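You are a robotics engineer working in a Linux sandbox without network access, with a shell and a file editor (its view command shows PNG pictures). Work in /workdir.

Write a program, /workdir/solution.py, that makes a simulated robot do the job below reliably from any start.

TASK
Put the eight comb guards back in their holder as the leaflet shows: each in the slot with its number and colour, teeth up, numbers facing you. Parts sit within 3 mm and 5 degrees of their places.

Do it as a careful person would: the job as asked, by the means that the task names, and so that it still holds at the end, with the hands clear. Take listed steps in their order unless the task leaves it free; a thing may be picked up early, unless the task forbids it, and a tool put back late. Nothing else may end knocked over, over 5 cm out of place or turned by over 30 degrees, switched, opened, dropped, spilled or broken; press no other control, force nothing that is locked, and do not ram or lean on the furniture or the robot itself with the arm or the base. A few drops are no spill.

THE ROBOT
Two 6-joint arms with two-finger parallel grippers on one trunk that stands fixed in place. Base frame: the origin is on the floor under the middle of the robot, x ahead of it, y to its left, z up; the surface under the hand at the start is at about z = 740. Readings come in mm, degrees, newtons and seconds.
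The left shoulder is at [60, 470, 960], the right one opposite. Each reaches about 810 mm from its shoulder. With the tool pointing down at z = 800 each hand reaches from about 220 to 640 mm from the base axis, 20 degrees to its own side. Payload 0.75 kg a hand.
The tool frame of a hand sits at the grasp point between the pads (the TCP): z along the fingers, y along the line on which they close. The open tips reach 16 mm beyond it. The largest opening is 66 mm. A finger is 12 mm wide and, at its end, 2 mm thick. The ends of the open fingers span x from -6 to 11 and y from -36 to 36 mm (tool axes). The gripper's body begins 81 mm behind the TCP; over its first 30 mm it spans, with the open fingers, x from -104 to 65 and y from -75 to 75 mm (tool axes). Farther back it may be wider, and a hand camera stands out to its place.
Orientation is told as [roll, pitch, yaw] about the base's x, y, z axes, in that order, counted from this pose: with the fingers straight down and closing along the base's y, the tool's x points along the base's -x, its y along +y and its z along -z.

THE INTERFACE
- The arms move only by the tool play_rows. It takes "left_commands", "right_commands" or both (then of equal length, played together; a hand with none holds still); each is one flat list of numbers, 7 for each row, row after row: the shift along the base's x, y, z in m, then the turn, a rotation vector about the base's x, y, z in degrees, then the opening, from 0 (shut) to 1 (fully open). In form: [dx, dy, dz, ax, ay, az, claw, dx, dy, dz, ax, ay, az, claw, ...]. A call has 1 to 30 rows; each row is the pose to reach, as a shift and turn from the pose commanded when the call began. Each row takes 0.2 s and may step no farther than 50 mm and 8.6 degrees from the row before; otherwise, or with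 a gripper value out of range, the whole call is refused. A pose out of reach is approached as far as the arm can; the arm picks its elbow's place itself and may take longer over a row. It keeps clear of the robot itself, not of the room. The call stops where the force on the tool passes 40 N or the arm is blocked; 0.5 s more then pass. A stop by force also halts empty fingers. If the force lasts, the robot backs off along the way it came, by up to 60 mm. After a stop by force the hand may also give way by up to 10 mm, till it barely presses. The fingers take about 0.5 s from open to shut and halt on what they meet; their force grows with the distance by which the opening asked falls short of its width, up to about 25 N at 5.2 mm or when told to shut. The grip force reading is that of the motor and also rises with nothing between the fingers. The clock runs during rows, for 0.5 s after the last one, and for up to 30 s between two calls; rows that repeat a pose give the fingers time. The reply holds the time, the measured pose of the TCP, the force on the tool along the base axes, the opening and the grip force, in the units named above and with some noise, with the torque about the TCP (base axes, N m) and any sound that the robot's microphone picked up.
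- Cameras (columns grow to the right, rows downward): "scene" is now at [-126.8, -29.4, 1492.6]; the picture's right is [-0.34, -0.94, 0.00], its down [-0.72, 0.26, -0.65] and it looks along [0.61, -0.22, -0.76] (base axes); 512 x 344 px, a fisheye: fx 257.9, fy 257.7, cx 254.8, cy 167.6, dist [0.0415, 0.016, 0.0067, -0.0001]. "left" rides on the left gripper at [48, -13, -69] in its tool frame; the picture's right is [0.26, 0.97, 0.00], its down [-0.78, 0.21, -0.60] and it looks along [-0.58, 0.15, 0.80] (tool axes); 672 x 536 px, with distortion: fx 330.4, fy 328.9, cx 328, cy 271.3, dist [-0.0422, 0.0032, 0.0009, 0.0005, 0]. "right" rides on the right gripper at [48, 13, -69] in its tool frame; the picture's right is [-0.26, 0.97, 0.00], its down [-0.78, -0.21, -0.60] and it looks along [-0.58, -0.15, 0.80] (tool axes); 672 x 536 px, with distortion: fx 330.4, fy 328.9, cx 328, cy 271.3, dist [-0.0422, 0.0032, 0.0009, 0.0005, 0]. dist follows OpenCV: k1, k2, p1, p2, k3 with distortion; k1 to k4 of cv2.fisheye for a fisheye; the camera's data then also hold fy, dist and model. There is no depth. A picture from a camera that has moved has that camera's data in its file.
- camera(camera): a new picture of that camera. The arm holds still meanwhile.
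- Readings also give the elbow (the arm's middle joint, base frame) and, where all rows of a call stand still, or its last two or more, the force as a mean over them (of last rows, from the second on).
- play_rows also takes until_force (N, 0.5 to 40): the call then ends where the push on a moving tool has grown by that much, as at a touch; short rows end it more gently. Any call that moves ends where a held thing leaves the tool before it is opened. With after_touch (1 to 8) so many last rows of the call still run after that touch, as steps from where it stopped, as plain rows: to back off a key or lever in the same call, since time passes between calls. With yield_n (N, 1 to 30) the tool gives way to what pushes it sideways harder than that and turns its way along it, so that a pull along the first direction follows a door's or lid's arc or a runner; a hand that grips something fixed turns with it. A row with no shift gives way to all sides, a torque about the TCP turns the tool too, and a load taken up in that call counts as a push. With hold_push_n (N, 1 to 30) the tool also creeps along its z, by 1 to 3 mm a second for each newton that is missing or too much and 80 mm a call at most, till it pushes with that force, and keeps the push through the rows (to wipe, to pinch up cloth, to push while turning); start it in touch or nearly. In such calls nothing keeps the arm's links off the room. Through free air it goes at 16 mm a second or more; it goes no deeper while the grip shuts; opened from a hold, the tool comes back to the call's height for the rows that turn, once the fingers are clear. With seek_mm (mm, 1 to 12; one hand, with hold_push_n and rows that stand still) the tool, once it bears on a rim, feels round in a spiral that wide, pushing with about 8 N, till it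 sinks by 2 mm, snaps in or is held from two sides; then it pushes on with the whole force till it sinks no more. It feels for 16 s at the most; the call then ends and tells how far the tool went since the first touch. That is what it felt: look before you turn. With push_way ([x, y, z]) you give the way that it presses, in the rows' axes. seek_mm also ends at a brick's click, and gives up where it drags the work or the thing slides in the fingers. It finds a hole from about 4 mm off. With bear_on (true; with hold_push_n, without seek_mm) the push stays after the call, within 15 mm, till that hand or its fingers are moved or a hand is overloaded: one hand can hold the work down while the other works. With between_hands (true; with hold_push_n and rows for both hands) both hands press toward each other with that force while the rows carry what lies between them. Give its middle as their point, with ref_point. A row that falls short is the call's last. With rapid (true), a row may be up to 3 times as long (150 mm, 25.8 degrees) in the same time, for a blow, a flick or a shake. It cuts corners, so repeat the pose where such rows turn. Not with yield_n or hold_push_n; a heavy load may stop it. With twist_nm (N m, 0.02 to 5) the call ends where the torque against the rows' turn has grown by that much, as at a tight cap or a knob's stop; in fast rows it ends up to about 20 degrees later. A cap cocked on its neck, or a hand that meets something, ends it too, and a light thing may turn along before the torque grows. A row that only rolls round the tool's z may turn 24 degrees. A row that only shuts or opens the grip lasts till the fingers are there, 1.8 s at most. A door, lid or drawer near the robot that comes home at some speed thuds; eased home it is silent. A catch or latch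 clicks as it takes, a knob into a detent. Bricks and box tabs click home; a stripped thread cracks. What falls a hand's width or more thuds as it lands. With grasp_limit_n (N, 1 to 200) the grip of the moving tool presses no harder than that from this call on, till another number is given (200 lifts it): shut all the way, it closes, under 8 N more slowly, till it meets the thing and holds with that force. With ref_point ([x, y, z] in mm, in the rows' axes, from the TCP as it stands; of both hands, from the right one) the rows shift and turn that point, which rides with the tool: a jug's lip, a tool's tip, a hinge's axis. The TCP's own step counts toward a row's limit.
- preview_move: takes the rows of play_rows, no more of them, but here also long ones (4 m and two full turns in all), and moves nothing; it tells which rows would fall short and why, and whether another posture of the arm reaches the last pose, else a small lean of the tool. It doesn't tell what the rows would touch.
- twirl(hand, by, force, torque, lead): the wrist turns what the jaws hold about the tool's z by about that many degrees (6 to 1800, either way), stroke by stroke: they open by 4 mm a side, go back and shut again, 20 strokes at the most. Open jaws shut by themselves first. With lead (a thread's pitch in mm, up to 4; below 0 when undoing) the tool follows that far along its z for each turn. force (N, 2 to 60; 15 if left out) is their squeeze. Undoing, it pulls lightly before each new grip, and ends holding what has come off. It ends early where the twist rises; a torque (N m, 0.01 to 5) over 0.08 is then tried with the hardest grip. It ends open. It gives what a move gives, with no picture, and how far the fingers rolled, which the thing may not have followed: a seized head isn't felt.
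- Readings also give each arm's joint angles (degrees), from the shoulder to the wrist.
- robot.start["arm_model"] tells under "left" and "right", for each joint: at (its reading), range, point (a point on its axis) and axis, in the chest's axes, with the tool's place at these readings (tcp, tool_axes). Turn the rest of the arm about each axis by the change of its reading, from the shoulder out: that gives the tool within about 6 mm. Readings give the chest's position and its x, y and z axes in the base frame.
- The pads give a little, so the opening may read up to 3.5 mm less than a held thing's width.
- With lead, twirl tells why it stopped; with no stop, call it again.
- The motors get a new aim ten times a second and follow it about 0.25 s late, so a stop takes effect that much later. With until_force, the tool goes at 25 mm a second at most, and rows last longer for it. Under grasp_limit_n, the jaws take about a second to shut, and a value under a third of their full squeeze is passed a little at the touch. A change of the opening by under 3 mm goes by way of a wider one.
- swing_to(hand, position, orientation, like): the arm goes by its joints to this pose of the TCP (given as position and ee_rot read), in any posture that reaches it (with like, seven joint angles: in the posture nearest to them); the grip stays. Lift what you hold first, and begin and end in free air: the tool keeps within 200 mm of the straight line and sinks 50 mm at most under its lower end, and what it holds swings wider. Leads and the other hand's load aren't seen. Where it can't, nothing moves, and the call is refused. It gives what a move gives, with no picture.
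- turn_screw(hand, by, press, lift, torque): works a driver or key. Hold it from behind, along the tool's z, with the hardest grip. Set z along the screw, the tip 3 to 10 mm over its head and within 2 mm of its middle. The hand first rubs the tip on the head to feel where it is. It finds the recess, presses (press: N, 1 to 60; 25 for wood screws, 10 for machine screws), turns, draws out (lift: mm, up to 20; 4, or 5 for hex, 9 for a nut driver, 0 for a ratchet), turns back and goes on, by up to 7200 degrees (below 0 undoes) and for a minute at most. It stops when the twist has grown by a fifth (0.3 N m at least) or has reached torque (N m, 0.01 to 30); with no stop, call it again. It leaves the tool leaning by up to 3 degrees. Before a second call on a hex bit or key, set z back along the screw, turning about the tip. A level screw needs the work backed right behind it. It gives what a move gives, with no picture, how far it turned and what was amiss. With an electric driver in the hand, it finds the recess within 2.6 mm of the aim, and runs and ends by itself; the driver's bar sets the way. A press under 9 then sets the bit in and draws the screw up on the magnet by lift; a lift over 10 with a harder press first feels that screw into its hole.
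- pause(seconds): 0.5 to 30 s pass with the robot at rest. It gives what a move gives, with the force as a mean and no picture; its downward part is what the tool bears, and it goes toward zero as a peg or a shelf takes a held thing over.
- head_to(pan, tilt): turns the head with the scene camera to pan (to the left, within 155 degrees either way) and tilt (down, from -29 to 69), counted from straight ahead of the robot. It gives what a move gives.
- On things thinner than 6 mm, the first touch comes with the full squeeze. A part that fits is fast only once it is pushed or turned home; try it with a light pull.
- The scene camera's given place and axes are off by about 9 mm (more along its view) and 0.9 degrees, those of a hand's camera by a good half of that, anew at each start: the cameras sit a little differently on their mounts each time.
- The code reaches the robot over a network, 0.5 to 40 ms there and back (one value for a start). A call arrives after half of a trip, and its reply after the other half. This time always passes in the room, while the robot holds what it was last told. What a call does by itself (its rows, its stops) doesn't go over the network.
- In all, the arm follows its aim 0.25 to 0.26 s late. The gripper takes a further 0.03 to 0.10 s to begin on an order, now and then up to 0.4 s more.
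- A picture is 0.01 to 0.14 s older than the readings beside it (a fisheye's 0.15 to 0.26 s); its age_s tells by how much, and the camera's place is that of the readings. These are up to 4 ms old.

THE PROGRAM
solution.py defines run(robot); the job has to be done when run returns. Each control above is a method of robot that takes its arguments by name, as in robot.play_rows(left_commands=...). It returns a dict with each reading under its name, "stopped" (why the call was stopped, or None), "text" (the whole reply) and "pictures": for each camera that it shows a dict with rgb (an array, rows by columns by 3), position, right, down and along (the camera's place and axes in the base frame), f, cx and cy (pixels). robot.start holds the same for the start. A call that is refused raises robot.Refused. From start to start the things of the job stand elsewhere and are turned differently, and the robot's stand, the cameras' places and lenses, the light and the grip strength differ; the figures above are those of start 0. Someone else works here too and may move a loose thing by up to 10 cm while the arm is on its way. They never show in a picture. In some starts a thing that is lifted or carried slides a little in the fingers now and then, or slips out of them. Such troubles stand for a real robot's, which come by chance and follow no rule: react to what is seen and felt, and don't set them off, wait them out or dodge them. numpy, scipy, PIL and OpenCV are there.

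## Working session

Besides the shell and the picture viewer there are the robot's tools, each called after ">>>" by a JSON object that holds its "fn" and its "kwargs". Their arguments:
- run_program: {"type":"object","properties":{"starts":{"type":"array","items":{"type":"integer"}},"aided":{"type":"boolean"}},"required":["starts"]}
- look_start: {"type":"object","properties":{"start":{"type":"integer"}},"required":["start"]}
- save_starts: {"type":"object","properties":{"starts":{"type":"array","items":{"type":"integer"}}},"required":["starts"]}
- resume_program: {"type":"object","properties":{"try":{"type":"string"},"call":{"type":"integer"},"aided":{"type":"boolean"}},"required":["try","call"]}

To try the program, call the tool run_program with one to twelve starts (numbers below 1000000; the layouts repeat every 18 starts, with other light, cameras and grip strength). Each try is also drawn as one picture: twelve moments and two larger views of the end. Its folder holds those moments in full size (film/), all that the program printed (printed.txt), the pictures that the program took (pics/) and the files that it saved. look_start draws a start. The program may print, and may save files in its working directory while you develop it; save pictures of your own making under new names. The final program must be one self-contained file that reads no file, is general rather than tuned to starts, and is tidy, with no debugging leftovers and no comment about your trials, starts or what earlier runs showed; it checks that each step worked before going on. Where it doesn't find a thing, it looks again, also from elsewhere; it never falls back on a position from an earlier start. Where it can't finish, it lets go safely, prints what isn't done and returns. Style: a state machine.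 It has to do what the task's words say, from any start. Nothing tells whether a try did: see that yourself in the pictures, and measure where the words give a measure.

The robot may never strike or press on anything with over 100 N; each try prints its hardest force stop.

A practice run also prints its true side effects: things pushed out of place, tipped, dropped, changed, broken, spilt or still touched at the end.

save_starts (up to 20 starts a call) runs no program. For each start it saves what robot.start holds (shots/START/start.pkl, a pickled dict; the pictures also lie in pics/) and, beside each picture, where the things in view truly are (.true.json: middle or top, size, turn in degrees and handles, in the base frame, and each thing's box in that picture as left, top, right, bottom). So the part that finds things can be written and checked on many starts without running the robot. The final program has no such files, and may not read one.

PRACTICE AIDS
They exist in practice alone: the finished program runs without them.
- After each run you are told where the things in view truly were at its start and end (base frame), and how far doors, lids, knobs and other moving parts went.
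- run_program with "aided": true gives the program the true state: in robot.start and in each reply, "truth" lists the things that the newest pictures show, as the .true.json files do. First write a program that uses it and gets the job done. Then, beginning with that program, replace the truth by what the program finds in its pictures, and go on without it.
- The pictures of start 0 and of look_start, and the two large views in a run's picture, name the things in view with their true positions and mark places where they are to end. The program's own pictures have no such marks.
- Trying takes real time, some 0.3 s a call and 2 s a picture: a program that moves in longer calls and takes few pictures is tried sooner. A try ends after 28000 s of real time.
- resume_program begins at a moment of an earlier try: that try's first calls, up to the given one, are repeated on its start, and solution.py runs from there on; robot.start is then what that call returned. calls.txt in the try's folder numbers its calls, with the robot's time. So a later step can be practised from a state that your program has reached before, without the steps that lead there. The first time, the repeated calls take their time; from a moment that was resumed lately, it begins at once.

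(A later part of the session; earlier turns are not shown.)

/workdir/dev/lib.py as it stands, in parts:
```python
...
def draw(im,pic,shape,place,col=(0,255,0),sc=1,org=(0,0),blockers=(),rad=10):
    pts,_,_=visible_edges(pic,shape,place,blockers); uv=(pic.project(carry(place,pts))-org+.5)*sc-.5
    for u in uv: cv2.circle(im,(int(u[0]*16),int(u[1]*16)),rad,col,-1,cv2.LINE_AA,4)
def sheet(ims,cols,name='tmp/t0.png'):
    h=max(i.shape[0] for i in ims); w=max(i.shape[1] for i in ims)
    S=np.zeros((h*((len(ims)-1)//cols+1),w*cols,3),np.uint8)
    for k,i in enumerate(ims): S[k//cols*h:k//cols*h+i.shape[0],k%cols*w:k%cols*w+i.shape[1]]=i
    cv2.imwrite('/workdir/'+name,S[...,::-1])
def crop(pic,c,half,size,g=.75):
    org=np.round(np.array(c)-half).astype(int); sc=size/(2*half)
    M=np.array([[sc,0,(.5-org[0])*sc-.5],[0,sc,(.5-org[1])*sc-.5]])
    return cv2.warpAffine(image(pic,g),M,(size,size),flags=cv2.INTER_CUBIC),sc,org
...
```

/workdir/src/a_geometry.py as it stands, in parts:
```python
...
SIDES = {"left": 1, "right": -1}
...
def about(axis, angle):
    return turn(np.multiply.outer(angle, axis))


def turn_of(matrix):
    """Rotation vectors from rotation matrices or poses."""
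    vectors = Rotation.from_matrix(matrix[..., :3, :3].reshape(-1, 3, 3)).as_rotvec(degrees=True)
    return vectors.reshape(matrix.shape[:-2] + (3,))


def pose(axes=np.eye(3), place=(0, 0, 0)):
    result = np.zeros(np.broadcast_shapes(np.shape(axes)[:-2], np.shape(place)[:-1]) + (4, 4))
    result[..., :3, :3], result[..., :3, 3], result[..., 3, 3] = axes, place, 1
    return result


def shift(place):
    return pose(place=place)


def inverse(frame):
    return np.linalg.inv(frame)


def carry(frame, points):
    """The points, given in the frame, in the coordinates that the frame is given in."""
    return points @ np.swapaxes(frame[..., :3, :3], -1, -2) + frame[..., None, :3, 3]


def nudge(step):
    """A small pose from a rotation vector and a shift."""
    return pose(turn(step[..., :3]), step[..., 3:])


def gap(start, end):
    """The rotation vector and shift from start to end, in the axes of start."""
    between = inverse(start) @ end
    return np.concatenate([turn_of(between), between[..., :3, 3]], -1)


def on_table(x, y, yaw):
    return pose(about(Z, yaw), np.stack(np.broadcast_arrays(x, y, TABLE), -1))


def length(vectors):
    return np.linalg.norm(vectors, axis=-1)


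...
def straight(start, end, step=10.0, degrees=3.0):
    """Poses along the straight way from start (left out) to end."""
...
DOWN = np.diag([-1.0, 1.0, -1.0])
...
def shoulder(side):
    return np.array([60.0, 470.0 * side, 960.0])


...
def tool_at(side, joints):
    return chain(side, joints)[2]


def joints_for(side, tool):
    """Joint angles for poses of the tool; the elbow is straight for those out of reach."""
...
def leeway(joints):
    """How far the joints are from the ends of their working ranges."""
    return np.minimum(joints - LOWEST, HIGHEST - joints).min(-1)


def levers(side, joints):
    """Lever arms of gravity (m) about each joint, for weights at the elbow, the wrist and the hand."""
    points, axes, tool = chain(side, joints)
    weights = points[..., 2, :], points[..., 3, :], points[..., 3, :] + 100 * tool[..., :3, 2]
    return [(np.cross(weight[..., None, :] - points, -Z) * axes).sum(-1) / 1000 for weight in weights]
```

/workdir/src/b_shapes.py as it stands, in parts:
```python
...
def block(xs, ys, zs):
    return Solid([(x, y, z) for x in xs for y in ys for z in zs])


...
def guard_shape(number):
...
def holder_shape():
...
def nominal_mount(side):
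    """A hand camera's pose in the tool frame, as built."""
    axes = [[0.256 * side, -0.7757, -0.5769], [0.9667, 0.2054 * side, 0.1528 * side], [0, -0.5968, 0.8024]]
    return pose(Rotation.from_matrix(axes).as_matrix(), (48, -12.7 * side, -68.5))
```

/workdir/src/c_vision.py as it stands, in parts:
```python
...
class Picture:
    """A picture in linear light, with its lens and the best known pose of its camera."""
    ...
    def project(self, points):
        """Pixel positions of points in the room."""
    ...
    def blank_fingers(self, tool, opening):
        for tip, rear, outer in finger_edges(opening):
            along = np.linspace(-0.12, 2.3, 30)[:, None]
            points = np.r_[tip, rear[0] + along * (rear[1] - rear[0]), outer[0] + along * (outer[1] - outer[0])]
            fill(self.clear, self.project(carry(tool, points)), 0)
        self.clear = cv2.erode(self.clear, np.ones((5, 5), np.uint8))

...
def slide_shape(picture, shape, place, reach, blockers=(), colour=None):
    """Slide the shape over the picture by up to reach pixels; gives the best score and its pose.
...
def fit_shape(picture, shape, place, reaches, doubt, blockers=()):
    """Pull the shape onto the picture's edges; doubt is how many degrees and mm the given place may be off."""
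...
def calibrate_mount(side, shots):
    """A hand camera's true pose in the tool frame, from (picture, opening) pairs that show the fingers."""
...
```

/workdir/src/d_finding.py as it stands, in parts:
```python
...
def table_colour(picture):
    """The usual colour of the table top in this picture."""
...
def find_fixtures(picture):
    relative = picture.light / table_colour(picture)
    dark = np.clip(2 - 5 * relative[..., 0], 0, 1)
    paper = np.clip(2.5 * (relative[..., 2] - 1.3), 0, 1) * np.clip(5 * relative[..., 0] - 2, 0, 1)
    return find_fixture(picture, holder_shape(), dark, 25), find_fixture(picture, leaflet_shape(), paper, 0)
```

View /workdir/tmp/t0.png

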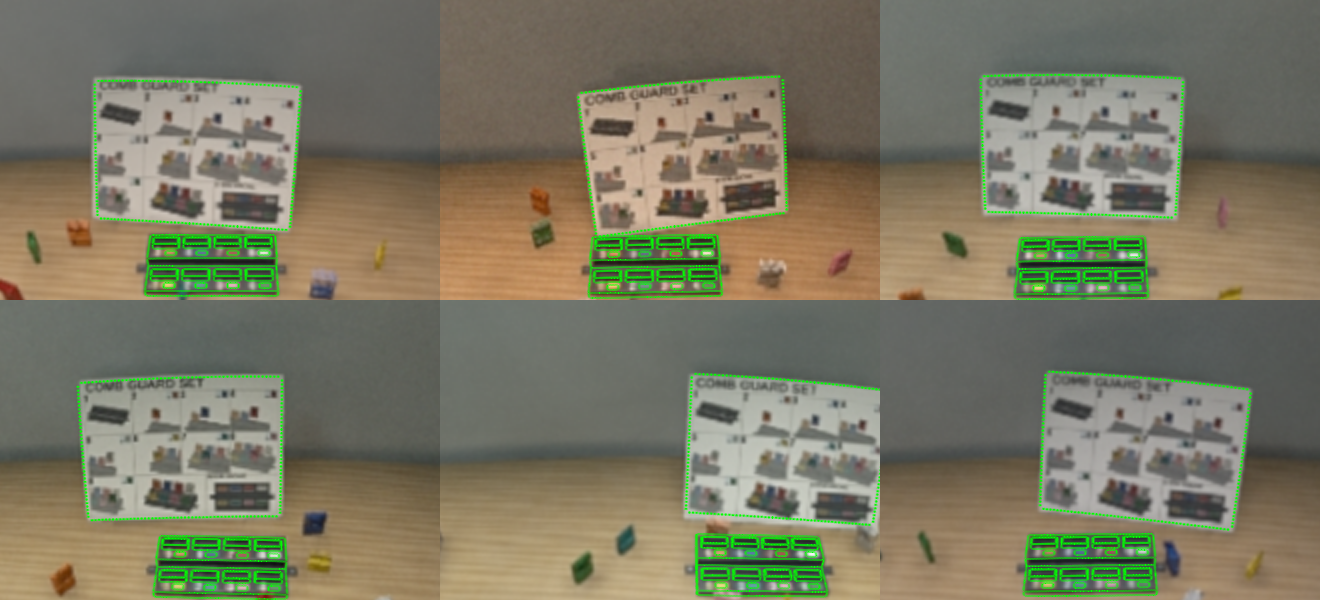

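```bash
cd /workdir; cat > src/e_arm.py <<'E'

# ---------------------------------------------------------------- the arms

class Setback(Exception):
    """A step didn't go as planned."""


class Bumped(Setback):
    """The robot stopped a move."""


def joint_lag(side, joints):
    """How far gravity pulls each joint off its command, and how far friction makes it trail."""
    elbow, wrist, hand = levers(side, joints)
    sag = np.array([0, 0.29 + 1.46 * elbow[1] + 1.73 * wrist[1], 1.67 * wrist[2] - 0.09,
                    4.9 * hand[3], 3.1 * hand[4], 0])
    drag = np.array([0.16, 0.69 + 1.24 * elbow[1] + 0.71 * wrist[1], 1.57 * abs(wrist[2]), 0.17, 0.23, 0.17])
    return sag, drag


class Arm:
    """One arm. Its joints are what the motors read; its tool is where the hand truly is, as far as known."""

    def __init__(self, robot, name):
        self.robot, self.name, self.side = robot, name, SIDES[name]
        self.mount = nominal_mount(self.side)
        self.command = None
        self.claw = 1.0
        self.faults = np.zeros(len(FAULT_DOUBT))
        self.heading = np.zeros(6)
        self.read(robot.start)

    def read(self, reply):
        axes = Rotation.from_euler("xyz", reply[self.name + "_ee_rot"], degrees=True).as_matrix() @ DOWN
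        self.joints = joints_for(self.side, pose(axes, reply[self.name + "_position"]))
        self.opening = reply[self.name + "_width"]

    @property
    def tool(self):
        return true_tool(self.side, self.joints, self.faults)

    def aim(self, tool):
        """The joint readings at which the hand truly has this pose."""
        wanted = tool
        for _ in range(4):
            joints = joints_for(self.side, wanted)
            wanted = tool @ inverse(true_tool(self.side, joints, self.faults)) @ tool_at(self.side, joints)
        return joints_for(self.side, wanted)

    def swing(self, joints):
        """Go through free air by the robot's own means; this also tells what pose is commanded."""
        tool = tool_at(self.side, joints)
        angles = Rotation.from_matrix(tool[:3, :3] @ DOWN).as_euler("xyz", degrees=True)
        reply = self.robot.swing_to(hand=self.name, position=tool[:3, 3].tolist(), orientation=angles.tolist(),
                                    like=np.insert(joints, 2, 0).tolist())
        self.read(reply)
        self.command = joints

    def play(self, commands, claws=None, **options):
        """Send joint commands as rows, with more rows where a step is too long."""
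        rows, last = [], self.command
        for command, claw in zip(commands, [self.claw] * len(commands) if claws is None else claws):
            count = 1
            while True:
                parts = np.linspace(last, command, count + 1)
                steps = gap(tool_at(self.side, parts[:-1]), tool_at(self.side, parts[1:]))
                if length(steps[:, :3]).max() < 8.3 and length(steps[:, 3:]).max() < 48:
                    break
                count += 1
            rows += [(part, claw) for part in parts[1:]]
            last = command
        for first in range(0, len(rows), 30):
            joints, claws = map(np.array, zip(*rows[first:first + 30]))
            start, tools = tool_at(self.side, self.command), tool_at(self.side, joints)
            flat = np.c_[(tools[:, :3, 3] - start[:3, 3]) / 1000, turn_of(tools[:, :3, :3] @ start[:3, :3].T), claws]
            reply = self.robot.play_rows(**{self.name + "_commands": flat.ravel().tolist()}, **options)
            self.read(reply)
            self.command, self.claw = joints[-1], claws[-1]
            if reply["stopped"]:
                self.command = self.joints
                raise Bumped(f"the {self.name} arm was stopped: {reply['stopped']}")

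    def follow(self, path, relax=True):
        """Take the joints along the path, leading each by what it trails."""
        path = np.r_[[self.joints], path]
        steps = np.diff(path, axis=0)
        moving = np.abs(steps).sum(0) > 0.04
        commands, heading = [], np.zeros(6)
        for start, step in zip(path, steps):
            turned = np.where(np.abs(step) > 1e-3, np.sign(step), heading) * moving
            sag, drag = joint_lag(self.side, start + step)
            if (turned != heading)[1:3].any() or not commands:
                commands.append(start - sag + 0.9 * drag * turned)
            heading = turned
            commands.append(start + step - sag + drag * heading)
        self.heading = np.where(moving, heading, self.heading)
        self.play(commands + [commands[-1], path[-1] - sag] if relax else commands)

    def go(self, *tools, step=10.0, relax=True):
        """Move the hand on straight ways through these poses."""
        way = [self.tool]
        for tool in tools:
            way += list(straight(way[-1], tool, step, max(2.0, step / 5)))
        self.follow(self.aim(np.array(way[1:])), relax)

    def set_opening(self, opening, rows=1, **options):
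        claws = np.linspace(min(self.claw, self.opening / 66), opening / 66, rows + 1)[1:]
        self.play([self.command] * (rows + 1), np.r_[claws, claws[-1]].clip(0, 1), **options)

    def look(self):
        tool = self.tool
        picture = Picture(self.robot.camera(camera=self.name)["pictures"][self.name], tool @ self.mount)
        picture.blank_fingers(tool, self.opening)
        return picture

E
cat >> src/a_geometry.py <<'E'

FAULT_DOUBT = np.ones(6)


def true_tool(side, joints, faults):
    return tool_at(side, joints + faults)

E
cat > dev/rec.py <<'E'

# ---- dev recorder
import pickle as _pk, time as _tm
LOG=[]
np.set_printoptions(precision=2,suppress=True,linewidth=170)
class Rec:
    def __init__(s,robot): s._r=robot; s.start=robot.start; s.Refused=robot.Refused; s.n=0; s.truth={}; s._tr(robot.start)
    def _tr(s,r):
        for t in r.get('truth') or []: s.truth[t['name']]=t
    def __getattr__(s,name):
        def f(**k):
            r=getattr(s._r,name)(**k); s.n+=1; s._tr(r)
            e={a:b for a,b in r.items() if a!='pictures'}; e['pictures']={c:{a:b for a,b in p.items() if a!='rgb'} for c,p in r['pictures'].items()}
            LOG.append(dict(kind=name,n=s.n,args=k,r=e)); return r
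        return f
def note(kind,**k): LOG.append(dict(kind=kind,**k))
def dump(): _pk.dump(LOG,open('log.pkl','wb'))
_look=Arm.look
def _look2(s):
    p=_look(s); p.n=s.robot.n
    note('look',n=p.n,hand=s.name,joints=s.joints.copy(),heading=s.heading.copy(),opening=s.opening,mount=s.mount,tool=s.tool,faults=s.faults.copy()); return p
Arm.look=_look2
def truth_pose(t):
    n=NAMES.index(t['name'].split()[0])
    return on_table(*t['centre'][:2],t['yaw']+90)@shift((-(max(7,.5+3.175*n)-7)/2,0,0))
E
cat > dev/e6.py <<'E'
def run(robot):
    robot=Rec(robot)
    try: exp(robot)
    finally: dump()
def exp(robot):
    arms=[Arm(robot,h) for h in SIDES]; rng=np.random.default_rng(int(robot.start['left_position'][0]*10))
    park=lambda a:joints_for(a.side,pose(DOWN,(250,470*a.side,1050)))
    for a in arms: a.swing(park(a))
    robot.head_to(pan=0,tilt=50); robot.pause(seconds=.5)
    sc=Picture(robot.camera(camera='scene')['pictures']['scene']); (H,_),(L,_)=find_fixtures(sc); note('fix',H=H,L=L,n=robot.n)
    G={n:truth_pose(robot.truth[NAMES[n]+' comb guard']) for n in range(8)}; note('guards',G=G,truth=dict(robot.truth))
    for a in arms:
        a.follow([joints_for(a.side,pose(about(Y,20)@DOWN,(330,300*a.side,950)))])
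        sh=[]
        for w in (40,66): a.set_opening(w); sh.append((a.look(),a.opening))
        a.mount,q=calibrate_mount(a.side,sh)
        todo=[('holder',H[:3,3]+20*Z)]*10+[(n,G[n][:3,3]+30*Z) for n in G if G[n][1,3]*a.side>-100]*2
        for what,P in todo:
            for i in range(3000):
                az=rng.uniform(0,360); R=about(Z,az)@about(Y,-rng.uniform(0,55))@DOWN@about(Z,rng.uniform(-180,180) if i%2 else rng.uniform(-30,30))
                M=pose(R,P)@shift((-10,0,-rng.uniform(120,230))); q=joints_for(a.side,M)
                body=carry(M,block((-104,65),(-75,75),(-130,-60)).corners); body=np.r_[body,[M[:3,3]]]
                way=tool_at(a.side,np.linspace(a.joints,q,20))
                if leeway(q)>6 and M[2,3]>865 and body[:,2].min()>860 and carry(inverse(L),body)[:,0].max()<-10 and way[:,2,3].min()>860 and way[:,0,3].max()<620: break
            else: continue
            a.follow(np.linspace(a.joints,q,int(np.abs(q-a.joints).max()/5)+3)[1:]); a.look(); LOG[-1]['what']=what
        a.go(shift(60*Z)@a.tool,step=30); a.follow(np.linspace(a.joints,park(a),15)[1:])
E
cat > dev/mk.sh <<'E'
#!/bin/sh
cd /workdir; cat src/*.py dev/rec.py "$@" > solution.py
E
chmod +x dev/mk.sh; dev/mk.sh dev/e6.py
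```

```text
(no output)
```

>>> {"fn": "run_program", "kwargs": {"starts": [0,1,3,8], "aided": true}}

```text
start 0: the program ran to its end; ended at 300 s after 116 calls; force stops 0; side effects: none; picture: runs/010_start0/film.png
truly, at the start (base frame, mm): yellow comb guard middle [574.0, -305.0, 766.0], turned -16.0 degrees; teal comb guard middle [456.0, 78.0, 767.0], turned 6.0 degrees; pink comb guard middle [314.0, -321.0, 768.0], turned -149.0 degrees; green comb guard middle [582.0, 391.0, 769.0], turned 17.0 degrees; orange comb guard middle [620.0, 301.0, 770.0], turned -90.0 degrees; blue comb guard middle [488.0, -177.0, 771.0], turned -101.0 degrees; red comb guard middle [455.0, 407.0, 772.0], turned 67.0 degrees; white comb guard middle [385.0, 53.0, 773.0], turned -36.0 degrees
truly, at the end (base frame, mm): yellow comb guard middle [574.0, -305.0, 766.0], turned -16.0 degrees; teal comb guard middle [456.0, 78.0, 767.0], turned 6.0 degrees; pink comb guard middle [314.0, -321.0, 768.0], turned -149.0 degrees; green comb guard middle [582.0, 391.0, 769.0], turned 17.0 degrees; orange comb guard middle [620.0, 301.0, 770.0], turned -90.0 degrees; blue comb guard middle [488.0, -177.0, 771.0], turned -101.0 degrees; red comb guard middle [455.0, 407.0, 772.0], turned 67.0 degrees; white comb guard middle [385.0, 53.0, 773.0], turned -36.0 degrees

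start 1: the program ran to its end; ended at 229 s after 109 calls; force stops 0; side effects: none; picture: runs/010_start1/film.png
truly, at the start (base frame, mm): yellow comb guard middle [373.0, -71.0, 766.0], turned -57.0 degrees; teal comb guard middle [423.0, 54.0, 767.0], turned 57.0 degrees; pink comb guard middle [548.0, -338.0, 768.0], turned 120.0 degrees; green comb guard middle [628.0, 267.0, 769.0], turned -56.0 degrees; orange comb guard middle [727.0, 286.0, 770.0], turned -123.0 degrees; blue comb guard middle [417.0, 154.0, 771.0], turned -75.0 degrees; red comb guard middle [293.0, 114.0, 772.0], turned -154.0 degrees; white comb guard middle [509.0, -188.0, 773.0], turned 88.0 degrees
truly, at the end (base frame, mm): yellow comb guard middle [373.0, -71.0, 766.0], turned -57.0 degrees; teal comb guard middle [423.0, 54.0, 767.0], turned 57.0 degrees; pink comb guard middle [548.0, -338.0, 768.0], turned 120.0 degrees; green comb guard middle [628.0, 267.0, 769.0], turned -56.0 degrees; orange comb guard middle [727.0, 286.0, 770.0], turned -123.0 degrees; blue comb guard middle [417.0, 154.0, 771.0], turned -75.0 degrees; red comb guard middle [293.0, 114.0, 772.0], turned -154.0 degrees; white comb guard middle [509.0, -188.0, 773.0], turned 88.0 degrees

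start 3: the program ran to its end; ended at 293 s after 119 calls; force stops 0; side effects: none; picture: runs/010_start3/film.png
truly, at the start (base frame, mm): yellow comb guard middle [556.0, -159.0, 766.0], turned 80.0 degrees; teal comb guard middle [270.0, 197.0, 767.0], turned 104.0 degrees; pink comb guard middle [359.0, -94.0, 768.0], turned 52.0 degrees; green comb guard middle [412.0, 68.0, 769.0], turned 165.0 degrees; orange comb guard middle [497.0, 329.0, 770.0], turned 142.0 degrees; blue comb guard middle [656.0, -158.0, 771.0], turned 97.0 degrees; red comb guard middle [430.0, -43.0, 772.0], turned 151.0 degrees; white comb guard middle [416.0, -258.0, 773.0], turned -172.0 degrees; comb guard leaflet middle [792.0, 120.0, 873.0], turned -88.0 degrees
truly, at the end (base frame, mm): yellow comb guard middle [556.0, -159.0, 766.0], turned 80.0 degrees; teal comb guard middle [270.0, 197.0, 767.0], turned 104.0 degrees; pink comb guard middle [359.0, -94.0, 768.0], turned 52.0 degrees; green comb guard middle [412.0, 68.0, 769.0], turned 165.0 degrees; orange comb guard middle [497.0, 329.0, 770.0], turned 142.0 degrees; blue comb guard middle [656.0, -158.0, 771.0], turned 97.0 degrees; red comb guard middle [430.0, -43.0, 772.0], turned 151.0 degrees; white comb guard middle [416.0, -258.0, 773.0], turned -172.0 degrees

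start 8: the program ran to its end; ended at 286 s after 121 calls; force stops 0; side effects: none; picture: runs/010_start8/film.png
truly, at the start (base frame, mm): yellow comb guard middle [431.0, -212.0, 766.0], turned -153.0 degrees; teal comb guard middle [608.0, 94.0, 767.0], turned 144.0 degrees; pink comb guard middle [447.0, -95.0, 768.0], turned -105.0 degrees; green comb guard middle [530.0, 170.0, 769.0], turned 144.0 degrees; orange comb guard middle [630.0, -89.0, 770.0], turned -104.0 degrees; blue comb guard middle [333.0, -506.0, 771.0], turned 87.0 degrees; red comb guard middle [339.0, 69.0, 772.0], turned 135.0 degrees; white comb guard middle [614.0, -393.0, 773.0], turned 32.0 degrees; comb guard leaflet middle [775.0, -239.0, 873.0], turned -94.0 degrees
truly, at the end (base frame, mm): yellow comb guard middle [431.0, -212.0, 766.0], turned -153.0 degrees; teal comb guard middle [608.0, 94.0, 767.0], turned 144.0 degrees; pink comb guard middle [447.0, -95.0, 768.0], turned -105.0 degrees; green comb guard middle [530.0, 170.0, 769.0], turned 144.0 degrees; orange comb guard middle [630.0, -89.0, 770.0], turned -104.0 degrees; blue comb guard middle [333.0, -506.0, 771.0], turned 87.0 degrees; red comb guard middle [339.0, 69.0, 772.0], turned 135.0 degrees; white comb guard middle [614.0, -393.0, 773.0], turned 32.0 degrees; clear heater lid middle [550.0, 635.0, 794.0], turned -87.0 degrees
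```

```bash
cd /workdir; cat >> dev/lib.py <<'E'
class Run:
    def __init__(s,d):
        s.d=d if d.startswith('/') else '/workdir/runs/'+d; s.log=pickle.load(open(s.d+'/log.pkl','rb'))
        s.calls={l['n']:l for l in s.log if 'r' in l}; s.looks=[l for l in s.log if l['kind']=='look']
    def notes(s,k): return [l for l in s.log if l['kind']==k]
    def data(s,n):
        c=s.calls[n]['args']['camera']; d=dict(s.calls[n]['r']['pictures'][c]); d['rgb']=cv2.imread(f'{s.d}/pics/{n:03d}_{c}.png')[...,::-1]; return d
    def pic(s,l,tool=None):
        if isinstance(l,int):
            m=[k for k in s.looks if k['n']==l]
            if not m: return Picture(s.data(l))
            l=m[0]
        tool=l['tool'] if tool is None else tool
        p=Picture(s.data(l['n']),tool@l['mount']); p.blank_fingers(tool,l['opening']); return p
E
cat > tmp/h1.py <<'E'
import sys; sys.path.insert(0,'dev')
from lib import *
out={}; ims=[]
for st in (0,1,3,8):
    R=Run(f'010_start{st}'); H=R.notes('fix')[0]['H']; G=R.notes('guards')[0]['G']; O=[]
    for l in R.looks:
        if 'what' not in l: continue
        p=R.pic(l); t=time.time()
        if l['what']=='holder':
            wood=table_colour(p); dark=np.clip(2-5*p.light[...,0]/wood[0],0,1)*p.clear
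            sh=holder_shape(); c=[slide_shape(p,sh,H@pose(about(Z,y),(0,0,dz)),70,colour=dark) for y in (-4,-2,0,2,4) for dz in (-10,0,10)]
            sc,M=max(c,key=lambda c:c[0]); f=fit_shape(p,sh,M,(10,6,4,3,2,2),(4,15))
        else:
            sh=guard_shape(l['what']); c=[slide_shape(p,sh,G[l['what']]@pose(about(Z,y),(0,0,dz)),50) for y in (-4,0,4) for dz in (-10,0,10)]
            sc,M=max(c,key=lambda c:c[0]); f=fit_shape(p,sh,M,(6,4,3,2,2),(4,15))
        O.append((l,inverse(p.camera)@f.pose,f.information,f.share,f.seen))
        if st==1:
            print(l['n'],l['hand'],l['what'],round(sc,2),round(f.share,2),f.seen,gap(H if l['what']=='holder' else G[l['what']],f.pose),round(time.time()-t,1))
            if len(ims)<12 and l['n']%3:
                im,k,org=crop(p,p.project(f.pose[:3,3]+20*Z),180 if l['what']=='holder' else 70,330); draw(im,p,sh,f.pose,sc=k,org=org,rad=6); ims.append(im)
    out[st]=(H,G,O)
pickle.dump(out,open('tmp/h1.pkl','wb')); sheet(ims,4)
E
export OMP_NUM_THREADS=1 OPENBLAS_NUM_THREADS=1; python3 tmp/h1.py
```

```text
[ WARN:0@1.315] global loadsave.cpp:275 findDecoder imread_('/workdir/runs/010_start0/pics/014_left.png'): can't open/read file: check file path/integrity
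Traceback (most recent call last):
  File "/workdir/tmp/h1.py", line 8, in <module>
    p=R.pic(l); t=time.time()
  File "/workdir/dev/lib.py", line 44, in pic
    p=Picture(s.data(l['n']),tool@l['mount']); p.blank_fingers(tool,l['opening']); return p
              ~~~~~~^^^^^^^^
  File "/workdir/dev/lib.py", line 37, in data
    c=s.calls[n]['args']['camera']; d=dict(s.calls[n]['r']['pictures'][c]); d['rgb']=cv2.imread(f'{s.d}/pics/{n:03d}_{c}.png')[...,::-1]; return d
                                                                                     ~~~~~~~~~~~~~~~~~~~~~~~~~~~~~~~~~~~~~~~~~^^^^^^^^^^
TypeError: 'NoneType' object is not subscriptable
```

View /workdir/tmp/t0.png

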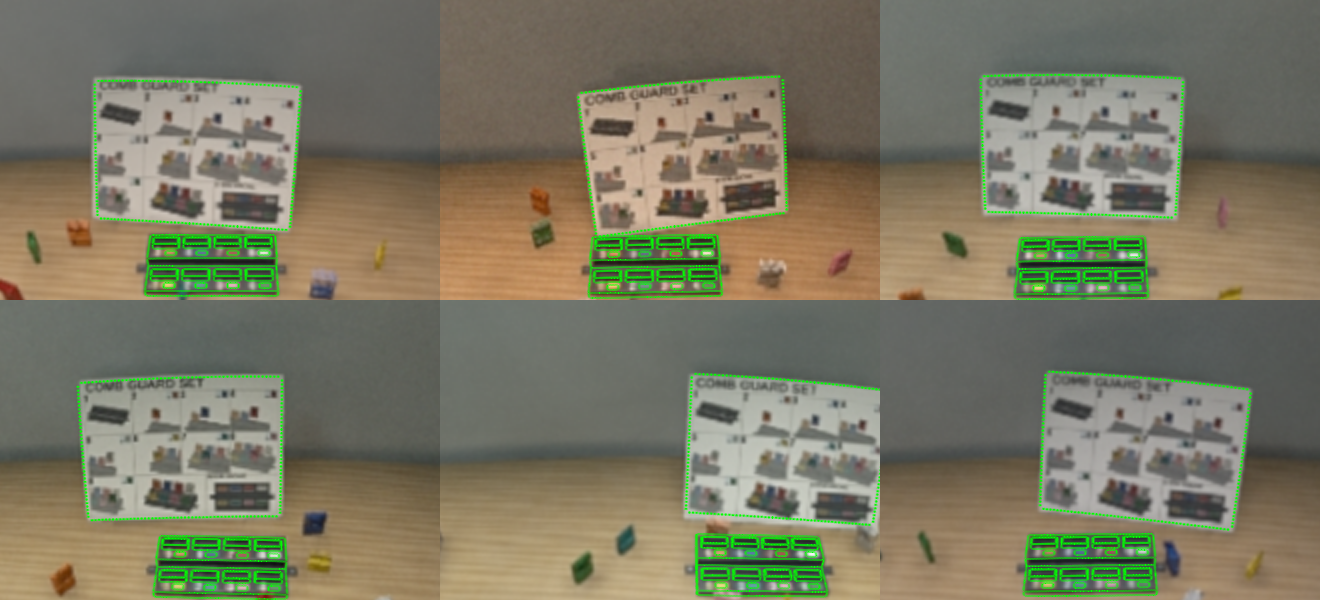

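```bash
cd /workdir; ls runs/010_start0/pics | grep png | tr '\n' ' '; grep -c camera runs/010_start0/calls.txt; head -20 runs/010_start0/calls.txt | tr '\n' ';'
```

```text
000_left.png 000_right.png 000_scene.png 006_scene.png 009_left.png 012_left.png 015_left.png 017_left.png 020_left.png 024_left.png 028_left.png 031_left.png 033_left.png 036_left.png 038_left.png 041_left.png 043_left.png 046_left.png 050_left.png 055_left.png 060_left.png 065_left.png 070_left.png 074_left.png 078_left.png 080_left.png 086_right.png 088_right.png 091_right.png 093_right.png 096_right.png 098_right.png 100_right.png 103_right.png 107_right.png 109_right.png 113_right.png 116_right.png 120_right.png 122_right.png 124_right.png 128_right.png 130_right.png 134_right.png 137_right.png 141_right.png 143_right.png 145_right.png 45
1 1.9 s swing_to;2 3.6 s swing_to;3 4.9 s head_to;4 5.9 s pause;5 5.9 s camera;6 8.9 s play_rows;7 10.0 s play_rows;8 10.0 s camera;9 11.2 s play_rows;10 11.2 s camera;11 16.5 s play_rows;12 16.5 s camera;13 21.5 s play_rows;14 21.5 s camera;15 26.2 s play_rows;16 26.2 s camera;17 32.8 s play_rows;18 33.9 s play_rows;19 33.9 s camera;20 40.4 s play_rows;
```

```bash
cd /workdir; python3 - <<'E'
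s=open('dev/lib.py').read()
s=s.replace("    def notes(s,k)","        s.files=dict(zip([n for n,l in s.calls.items() if l['kind']=='camera'],sorted([f for f in _g.glob(s.d+'/pics/*.png') if '/000_' not in f],key=lambda f:int(os.path.basename(f).split('_')[0]))))\n    def notes(s,k)")
s=s.replace("cv2.imread(f'{s.d}/pics/{n:03d}_{c}.png')","cv2.imread(s.files[n])")
open('dev/lib.py','w').write(s)
E
export OMP_NUM_THREADS=1 OPENBLAS_NUM_THREADS=1; python3 tmp/h1.py
```

```text
12 left holder 1.19 0.75 1586.0 [-0.25  3.03  2.38  0.72 13.48 -9.24] 0.6
14 left holder 1.12 0.77 1515.0 [-0.33  2.69  2.19 -2.05 12.66 -8.17] 0.7
16 left holder 1.13 0.73 1561.0 [-0.65  3.88  1.57 -0.11  6.91 -6.48] 0.7
18 left holder 1.07 0.65 1503.0 [-0.34  2.69  2.57  1.44 13.68 -7.45] 0.6
20 left holder 1.03 0.56 1452.0 [-0.68  1.7   2.15 -0.62 19.43 -9.31] 0.5
23 left holder 1.07 0.75 1394.0 [-0.3   2.79  2.11 -2.98 12.42 -8.74] 0.5
25 left holder 0.97 0.77 1186.0 [-0.28  3.41  2.13 -0.96 10.17 -6.98] 0.6
28 left holder 1.06 0.68 1321.0 [-0.43  3.48  1.28 -5.55  5.9  -4.82] 0.5
31 left holder 1.31 0.74 1613.0 [-0.4   3.14  2.24 -0.15 14.07 -9.17] 0.5
33 left holder 1.07 0.59 1358.0 [-0.59  3.97  0.61 -7.61  1.22  0.  ] 0.5
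36 left 0 0.35 0.52 496.0 [ 2.37  1.51  2.49  1.49 12.06 -3.85] 0.1
38 left 1 0.54 0.61 524.0 [  0.9    0.63   4.38  -3.66 -26.19  -1.41] 0.1
40 left 3 0.57 0.62 606.0 [ 0.01  0.02  4.23  6.77 13.92 -6.1 ] 0.1
42 left 4 0.36 0.46 575.0 [ 1.23 -1.46  3.05 -9.66 21.44 -6.88] 0.1
45 left 5 0.59 0.76 494.0 [ 0.87  2.24  2.53 -8.57  3.62  3.58] 0.1
47 left 6 0.54 0.43 710.0 [  0.53   2.09   5.25 -12.73   4.36  -9.6 ] 0.1
50 left 0 0.56 0.67 456.0 [ 2.61  1.86  0.75 -0.95  6.17  1.45] 0.1
53 left 1 0.4 0.67 536.0 [ 1.32 -2.74  2.48  8.98 -2.14 -1.58] 0.1
55 left 3 0.59 0.68 628.0 [ 0.    1.51  4.59  0.73 13.57 -7.02] 0.1
57 left 4 0.38 0.49 569.0 [  0.19   0.27   1.88 -13.51  18.41  -5.74] 0.1
59 left 5 0.62 0.66 727.0 [-0.07 -1.04  4.17 10.4  21.04 -3.21] 0.2
61 left 6 0.69 0.82 409.0 [ -0.76   1.23   3.78 -17.37   4.03  -2.52] 0.1
70 right holder 0.92 0.78 1563.0 [ 4.79  3.03 -3.42 -8.97 14.71  0.99] 0.7
72 right holder 0.89 0.68 1616.0 [  4.42   3.6   -3.63 -11.99   7.67  -9.  ] 0.6
74 right holder 0.78 0.3 1391.0 [-1.76  1.71 -6.46  6.67  5.05  3.01] 0.5
76 right holder 1.01 0.66 1540.0 [ 4.68  2.57 -5.25  5.39  8.62 16.34] 0.6
78 right holder 1.01 0.56 1420.0 [ 4.53  2.21 -5.2  11.45  6.92 23.71] 0.6
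81 right holder 0.9 0.71 1241.0 [ 4.49  2.81 -5.56  7.22  6.27 15.76] 0.6
84 right holder 0.82 0.74 1455.0 [ 4.81  3.08 -4.88 -3.73  6.78  3.35] 0.7
86 right holder 1.01 0.73 1629.0 [ 4.82  2.74 -4.27 -2.97 14.4  10.57] 0.6
88 right holder 0.9 0.75 1521.0 [  4.62   3.84  -4.16 -11.05   6.87  -6.02] 0.7
90 right holder 0.95 0.54 1407.0 [ 4.65  2.53 -5.16  6.45  6.5  17.29] 0.8
92 right 0 0.4 0.51 529.0 [ 5.83 -0.82 -2.98  4.08 25.15 -0.14] 0.1
94 right 1 0.53 0.39 527.0 [ 2.86 -2.26 -3.42  5.19  8.6   9.63] 0.1
96 right 2 0.35 0.67 556.0 [-4.28  2.73 -4.04 -5.78 -9.1   0.44] 0.1
98 right 7 0.55 0.78 450.0 [ -4.82  -0.69  -4.35  -5.73 -13.02  12.05] 0.1
100 right 0 0.39 0.61 417.0 [  1.24   2.25  -9.31  10.38 -21.87  12.33] 0.1
102 right 1 0.53 0.51 478.0 [ -3.28  -3.44  -5.2    3.97 -13.77  10.03] 0.1
105 right 2 0.36 0.54 552.0 [ -4.09   0.49  -3.79  -7.76 -16.47  -1.51] 0.1
107 right 7 0.56 0.54 768.0 [ -3.    -3.6   -4.15  13.17  -2.24 -21.44] 0.1
```

View /workdir/tmp/t0.png

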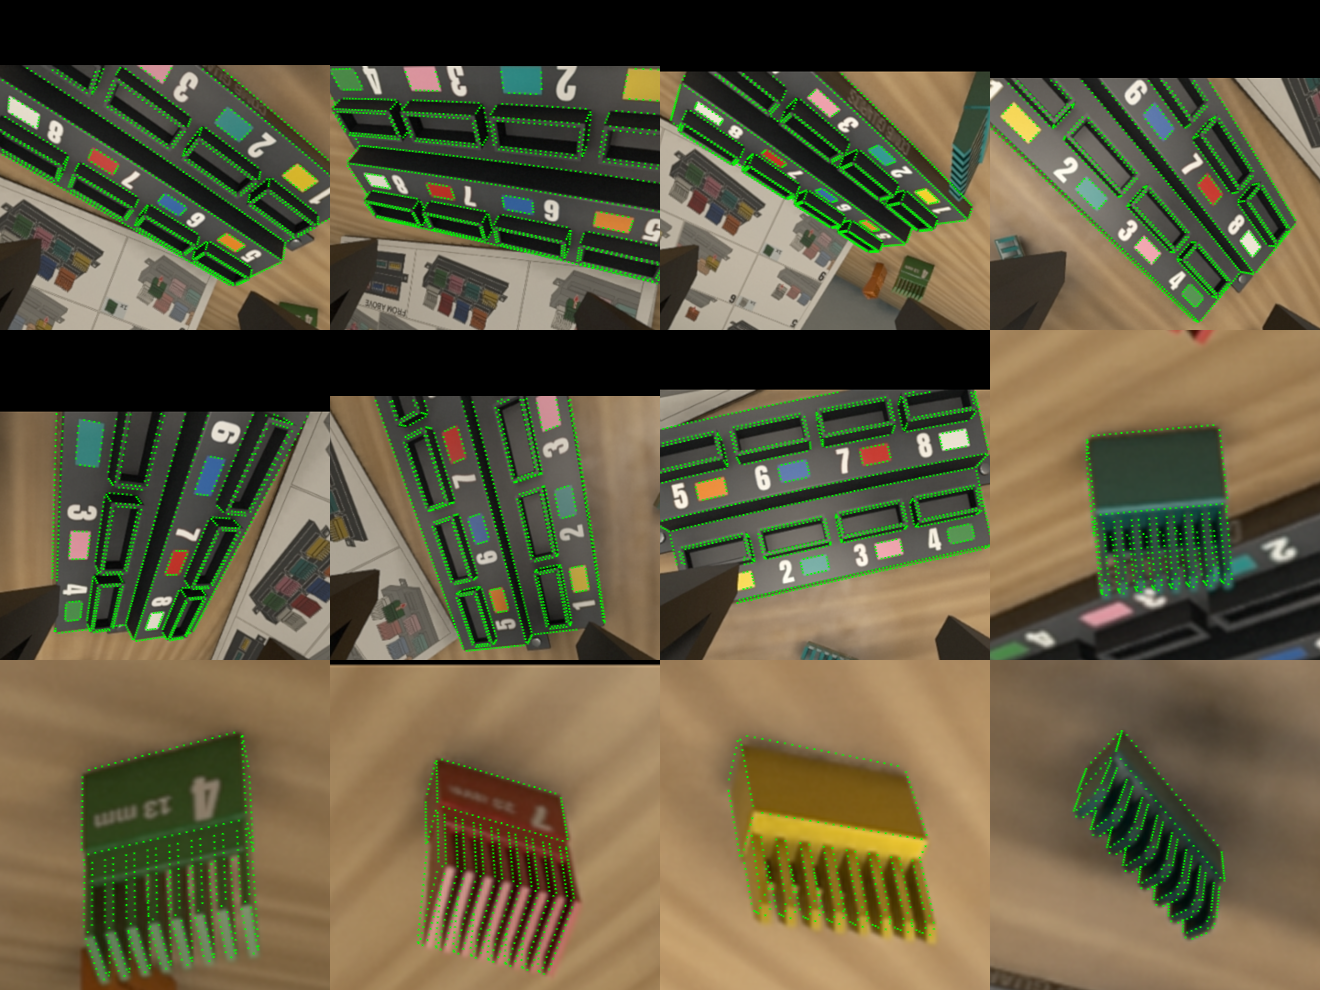

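```bash
cd /workdir; cat > tmp/h2.py <<'E'
import sys; sys.path.insert(0,'dev')
from lib import *
D=pickle.load(open('tmp/h1.pkl','rb'))
def tool(side,q,hd,x,terms):
    e,w,h=levers(side,q); d=np.zeros_like(q); i=0; pre=post=np.eye(4)
    def take(n):
        nonlocal i; i+=n; return x[i-n:i]
    if 'off' in terms: d=d+take(6)
    if 'flex' in terms:
        f=take(4); d[:,1]+=f[0]*(w[:,1]+.5*e[:,1]); d[:,2]+=f[1]*w[:,2]*2; d[:,3]+=f[2]*h[:,3]*10; d[:,4]+=f[3]*h[:,4]*10
    if 'back' in terms: d=d+take(6)*hd
    if 'gsign' in terms: d[:,3:5]+=take(2)*np.tanh(h[:,3:5]/.01)
    if 'scale' in terms: d=d+take(6)*(q-[30,25,80,0,60,0])/57.3
    if 'base' in terms: pre=shift(shoulder(side))@nudge(take(6)*[1,1,1,5,5,5])@shift(-shoulder(side))
    if 'tool' in terms: post=nudge(take(6)*[1,1,1,5,5,5])
    return pre@tool_at(side,q+d)@post,i
for terms in (['off'],['off','flex'],['off','flex','back'],['off','flex','gsign'],['off','flex','scale'],['off','flex','base'],['off','flex','tool']):
  print(terms)
  for st,(H,G,O) in D.items():
    O=[o for o in O if o[3]>.5]; n=tool(1,np.ones((1,6)),np.ones((1,6)),np.zeros(60),terms)[1]
    def res(x,raw=False):
        Hh=on_table(*x[:3]); out=[]; hs=[]
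        for k,(h,s) in enumerate(SIDES.items()):
            o=[o for o in O if o[0]['hand']==h]; q=np.array([a[0]['joints'] for a in o]); hd=np.array([a[0]['heading'] for a in o])
            T=tool(s,q,hd,x[3+k*n:3+(k+1)*n],terms)[0]@o[0][0]['mount']@np.array([a[1] for a in o])
            ish=np.array([a[0]['what']=='holder' for a in o]); W=np.array([Hh if a[0]['what']=='holder' else G[a[0]['what']] for a in o])
            g=gap(W,T); hs.append(ish); out.append(g if raw else g/np.where(ish[:,None],[.1,.1,.1,.5,.5,.5],[1,1,1,1,1,1.5]))
        if raw: return np.concatenate(out),np.concatenate(hs)
        return np.r_[np.concatenate(out).ravel(),x[3:]/3]
    x=least_squares(res,np.r_[H[:2,3],0,np.zeros(2*n)],loss='soft_l1').x; g,ish=res(x,True)
    print('  ',st,x[:3],'holder',np.sqrt((g[ish]**2).mean(0)),'guards',np.median(np.abs(g[~ish]),0)*1.48,np.median(g[~ish,5]).round(2))
    if len(terms)<=3 and terms[-1] in('flex','back'): print('        ',x[3:3+n],x[3+n:])
E
export OMP_NUM_THREADS=1 OPENBLAS_NUM_THREADS=1; python3 tmp/h2.py
```

```text
['off']
   0 [549.3   30.73  -0.  ] holder [0.18 0.3  0.08 0.67 1.25 0.4 ] guards [0.29 0.66 0.29 0.78 0.8  0.85] 0.01
   1 [550.02  27.51   0.09] holder [0.18 0.52 0.16 0.6  0.85 0.56] guards [0.46 0.93 0.64 2.32 4.37 1.68] 0.32
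   3 [551.    31.69   0.07] holder [0.15 0.77 0.11 0.77 1.   0.28] guards [0.38 0.85 0.42 2.14 1.95 1.12] 0.34
   8 [ 552.09 -168.81   -0.12] holder [0.24 0.57 0.17 1.02 1.14 0.64] guards [0.31 0.81 0.81 3.64 2.02 1.14] -0.04
['off', 'flex']
   0 [549.57  30.9   -0.  ] holder [0.2  0.28 0.08 0.58 1.11 0.27] guards [0.22 0.74 0.29 0.66 0.86 0.54] 0.06
         [ 0.23  1.7  -1.79 -1.69  1.84  0.43 -0.78  0.6  -0.15 -0.19] [ 0.59  0.22 -0.12 -1.58  0.17  2.61 -0.17 -0.16  0.05 -0.26]
   1 [549.94  27.18  -0.03] holder [0.17 0.47 0.15 0.42 0.93 0.42] guards [0.46 1.03 0.55 1.84 4.37 2.36] 0.07
         [ 1.33 -0.66  0.86 -2.1  -1.88 -1.05  0.51 -0.64  0.11 -0.35] [ 1.09  1.67 -2.45 -4.59  1.33 -1.72 -1.35  2.75  0.08  0.57]
   3 [551.79  31.26   0.04] holder [0.12 0.66 0.13 0.56 0.96 0.49] guards [0.35 0.75 0.48 1.83 2.04 1.2 ] 0.38
         [ 0.42 -0.19  1.2  -2.25 -0.68 -1.4   0.36 -1.58 -0.37 -0.58] [ 0.23 -0.43 -0.61  0.14 -1.86 -0.87  0.06  2.32 -0.02 -0.59]
   8 [ 551.59 -169.39   -0.2 ] holder [0.24 0.55 0.19 0.86 1.21 0.43] guards [0.33 0.96 0.79 2.51 2.56 1.12] -0.1
         [ 1.45  0.47  0.18 -4.37 -1.   -1.65 -0.39 -0.31  0.3  -0.04] [ 1.18 -1.38  0.66 -2.06 -2.38  2.16  0.89  0.9   0.17 -0.12]
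['off', 'flex', 'back']
   0 [549.56  30.86  -0.02] holder [0.18 0.26 0.1  0.66 0.85 0.24] guards [0.27 0.74 0.36 0.64 1.11 0.58] -0.03
         [ 0.25  1.7  -2.   -1.67  1.76  0.39 -0.78  0.98 -0.23 -0.1  -0.11 -0.01  0.01 -0.1  -0.03 -0.1 ] [ 0.61  0.05  0.17 -1.63  0.13  2.65  0.07 -0.6   0.13 -0.15 -0.02  0.    0.02  0.02  0.05 -0.02]
   1 [549.57  26.77  -0.14] holder [0.11 0.46 0.15 0.61 0.48 0.44] guards [0.47 1.08 0.63 1.78 3.63 2.03] -0.07
         [ 1.38 -0.77  0.98 -2.15 -1.87 -1.1   0.67 -0.78  0.21 -0.5   0.02 -0.02 -0.04  0.08 -0.06  0.03] [ 1.16  1.39 -3.4  -4.73  1.23 -1.53 -1.23  4.99 -0.09  0.37 -0.07 -0.03  0.02 -0.11 -0.16  0.06]
   3 [552.14  31.08   0.03] holder [0.1  0.57 0.14 0.56 0.87 0.46] guards [0.36 0.56 0.47 2.08 2.14 1.13] 0.04
         [ 0.46 -0.32  1.29 -2.34 -0.73 -1.33  0.62 -1.76 -0.23 -0.53 -0.02  0.01  0.05  0.08  0.04  0.04] [ 0.22 -0.37 -0.66  0.14 -1.95 -0.9  -0.05  2.56 -0.23 -0.74  0.05 -0.04 -0.05 -0.01  0.07  0.18]
   8 [ 551.55 -169.83   -0.26] holder [0.22 0.51 0.26 0.7  1.21 0.45] guards [0.38 0.91 0.81 1.72 2.97 1.6 ] -0.23
         [ 1.46  0.56 -0.62 -4.37 -0.98 -1.74 -0.48  1.04 -0.01 -0.23 -0.04  0.01  0.02 -0.17 -0.05 -0.03] [ 1.15 -1.49  0.84 -2.01 -2.47  2.14  0.92  0.91  0.05 -0.1   0.12 -0.03 -0.01  0.13  0.06  0.26]
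['off', 'flex', 'gsign']
   0 [549.4   30.77  -0.03] holder [0.2  0.27 0.08 0.58 1.08 0.29] guards [0.27 0.83 0.33 0.66 0.79 0.61] 0.06
   1 [549.87  26.98  -0.04] holder [0.15 0.45 0.16 0.5  0.88 0.41] guards [0.54 1.08 0.6  1.61 3.76 2.12] -0.16
   3 [551.53  31.4    0.07] holder [0.11 0.66 0.12 0.55 0.95 0.56] guards [0.39 0.71 0.39 1.8  1.63 1.1 ] 0.32
   8 [ 551.64 -169.13   -0.16] holder [0.23 0.53 0.2  0.78 1.26 0.44] guards [0.28 0.95 0.73 2.91 2.35 1.03] -0.21
['off', 'flex', 'scale']
   0 [549.21  31.92   0.09] holder [0.15 0.21 0.08 0.39 0.64 0.29] guards [0.34 0.71 0.57 0.96 0.68 0.85] -0.3
   1 [550.05  26.97  -0.08] holder [0.16 0.44 0.14 1.02 0.42 0.35] guards [0.51 1.12 0.81 1.18 2.11 2.74] -0.2
   3 [551.67  31.34  -0.08] holder [0.12 0.69 0.11 0.33 0.86 0.37] guards [0.36 0.74 0.54 1.64 1.24 1.36] 0.5
   8 [ 551.14 -170.06   -0.18] holder [0.2  0.58 0.24 0.61 1.06 0.33] guards [0.19 0.87 0.9  1.75 1.99 1.21] 0.26
['off', 'flex', 'base']
   0 [549.49  30.3   -0.01] holder [0.12 0.18 0.08 0.42 0.4  0.26] guards [0.54 0.85 0.29 0.66 0.53 1.22] -0.14
   1 [549.3   30.12   0.11] holder [0.08 0.14 0.09 0.37 0.38 0.28] guards [0.39 1.33 0.57 0.58 0.52 1.39] -0.69
   3 [550.11  30.42   0.12] holder [0.08 0.1  0.07 0.29 0.84 0.25] guards [0.63 0.45 0.26 0.51 0.38 1.69] -0.9
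   8 [ 549.28 -169.67   -0.09] holder [0.21 0.26 0.1  0.56 1.17 0.33] guards [0.5  0.4  0.64 0.75 0.56 2.3 ] -0.49
['off', 'flex', 'tool']
   0 [550.02  30.55   0.14] holder [0.1  0.19 0.07 0.25 0.29 0.33] guards [0.3  0.39 0.47 1.36 0.93 1.32] -0.7
   1 [549.94  27.37  -0.14] holder [0.16 0.44 0.14 0.56 0.72 0.4 ] guards [0.5  1.21 0.53 1.54 3.95 1.99] -0.1
   3 [551.    31.68   0.34] holder [0.25 0.4  0.16 0.66 0.91 0.47] guards [0.66 0.56 0.4  1.55 1.37 1.35] 0.29
   8 [ 551.15 -170.21   -0.45] holder [0.33 0.39 0.16 0.55 1.   0.6 ] guards [0.31 0.8  0.76 2.57 2.02 1.59] -0.51
```

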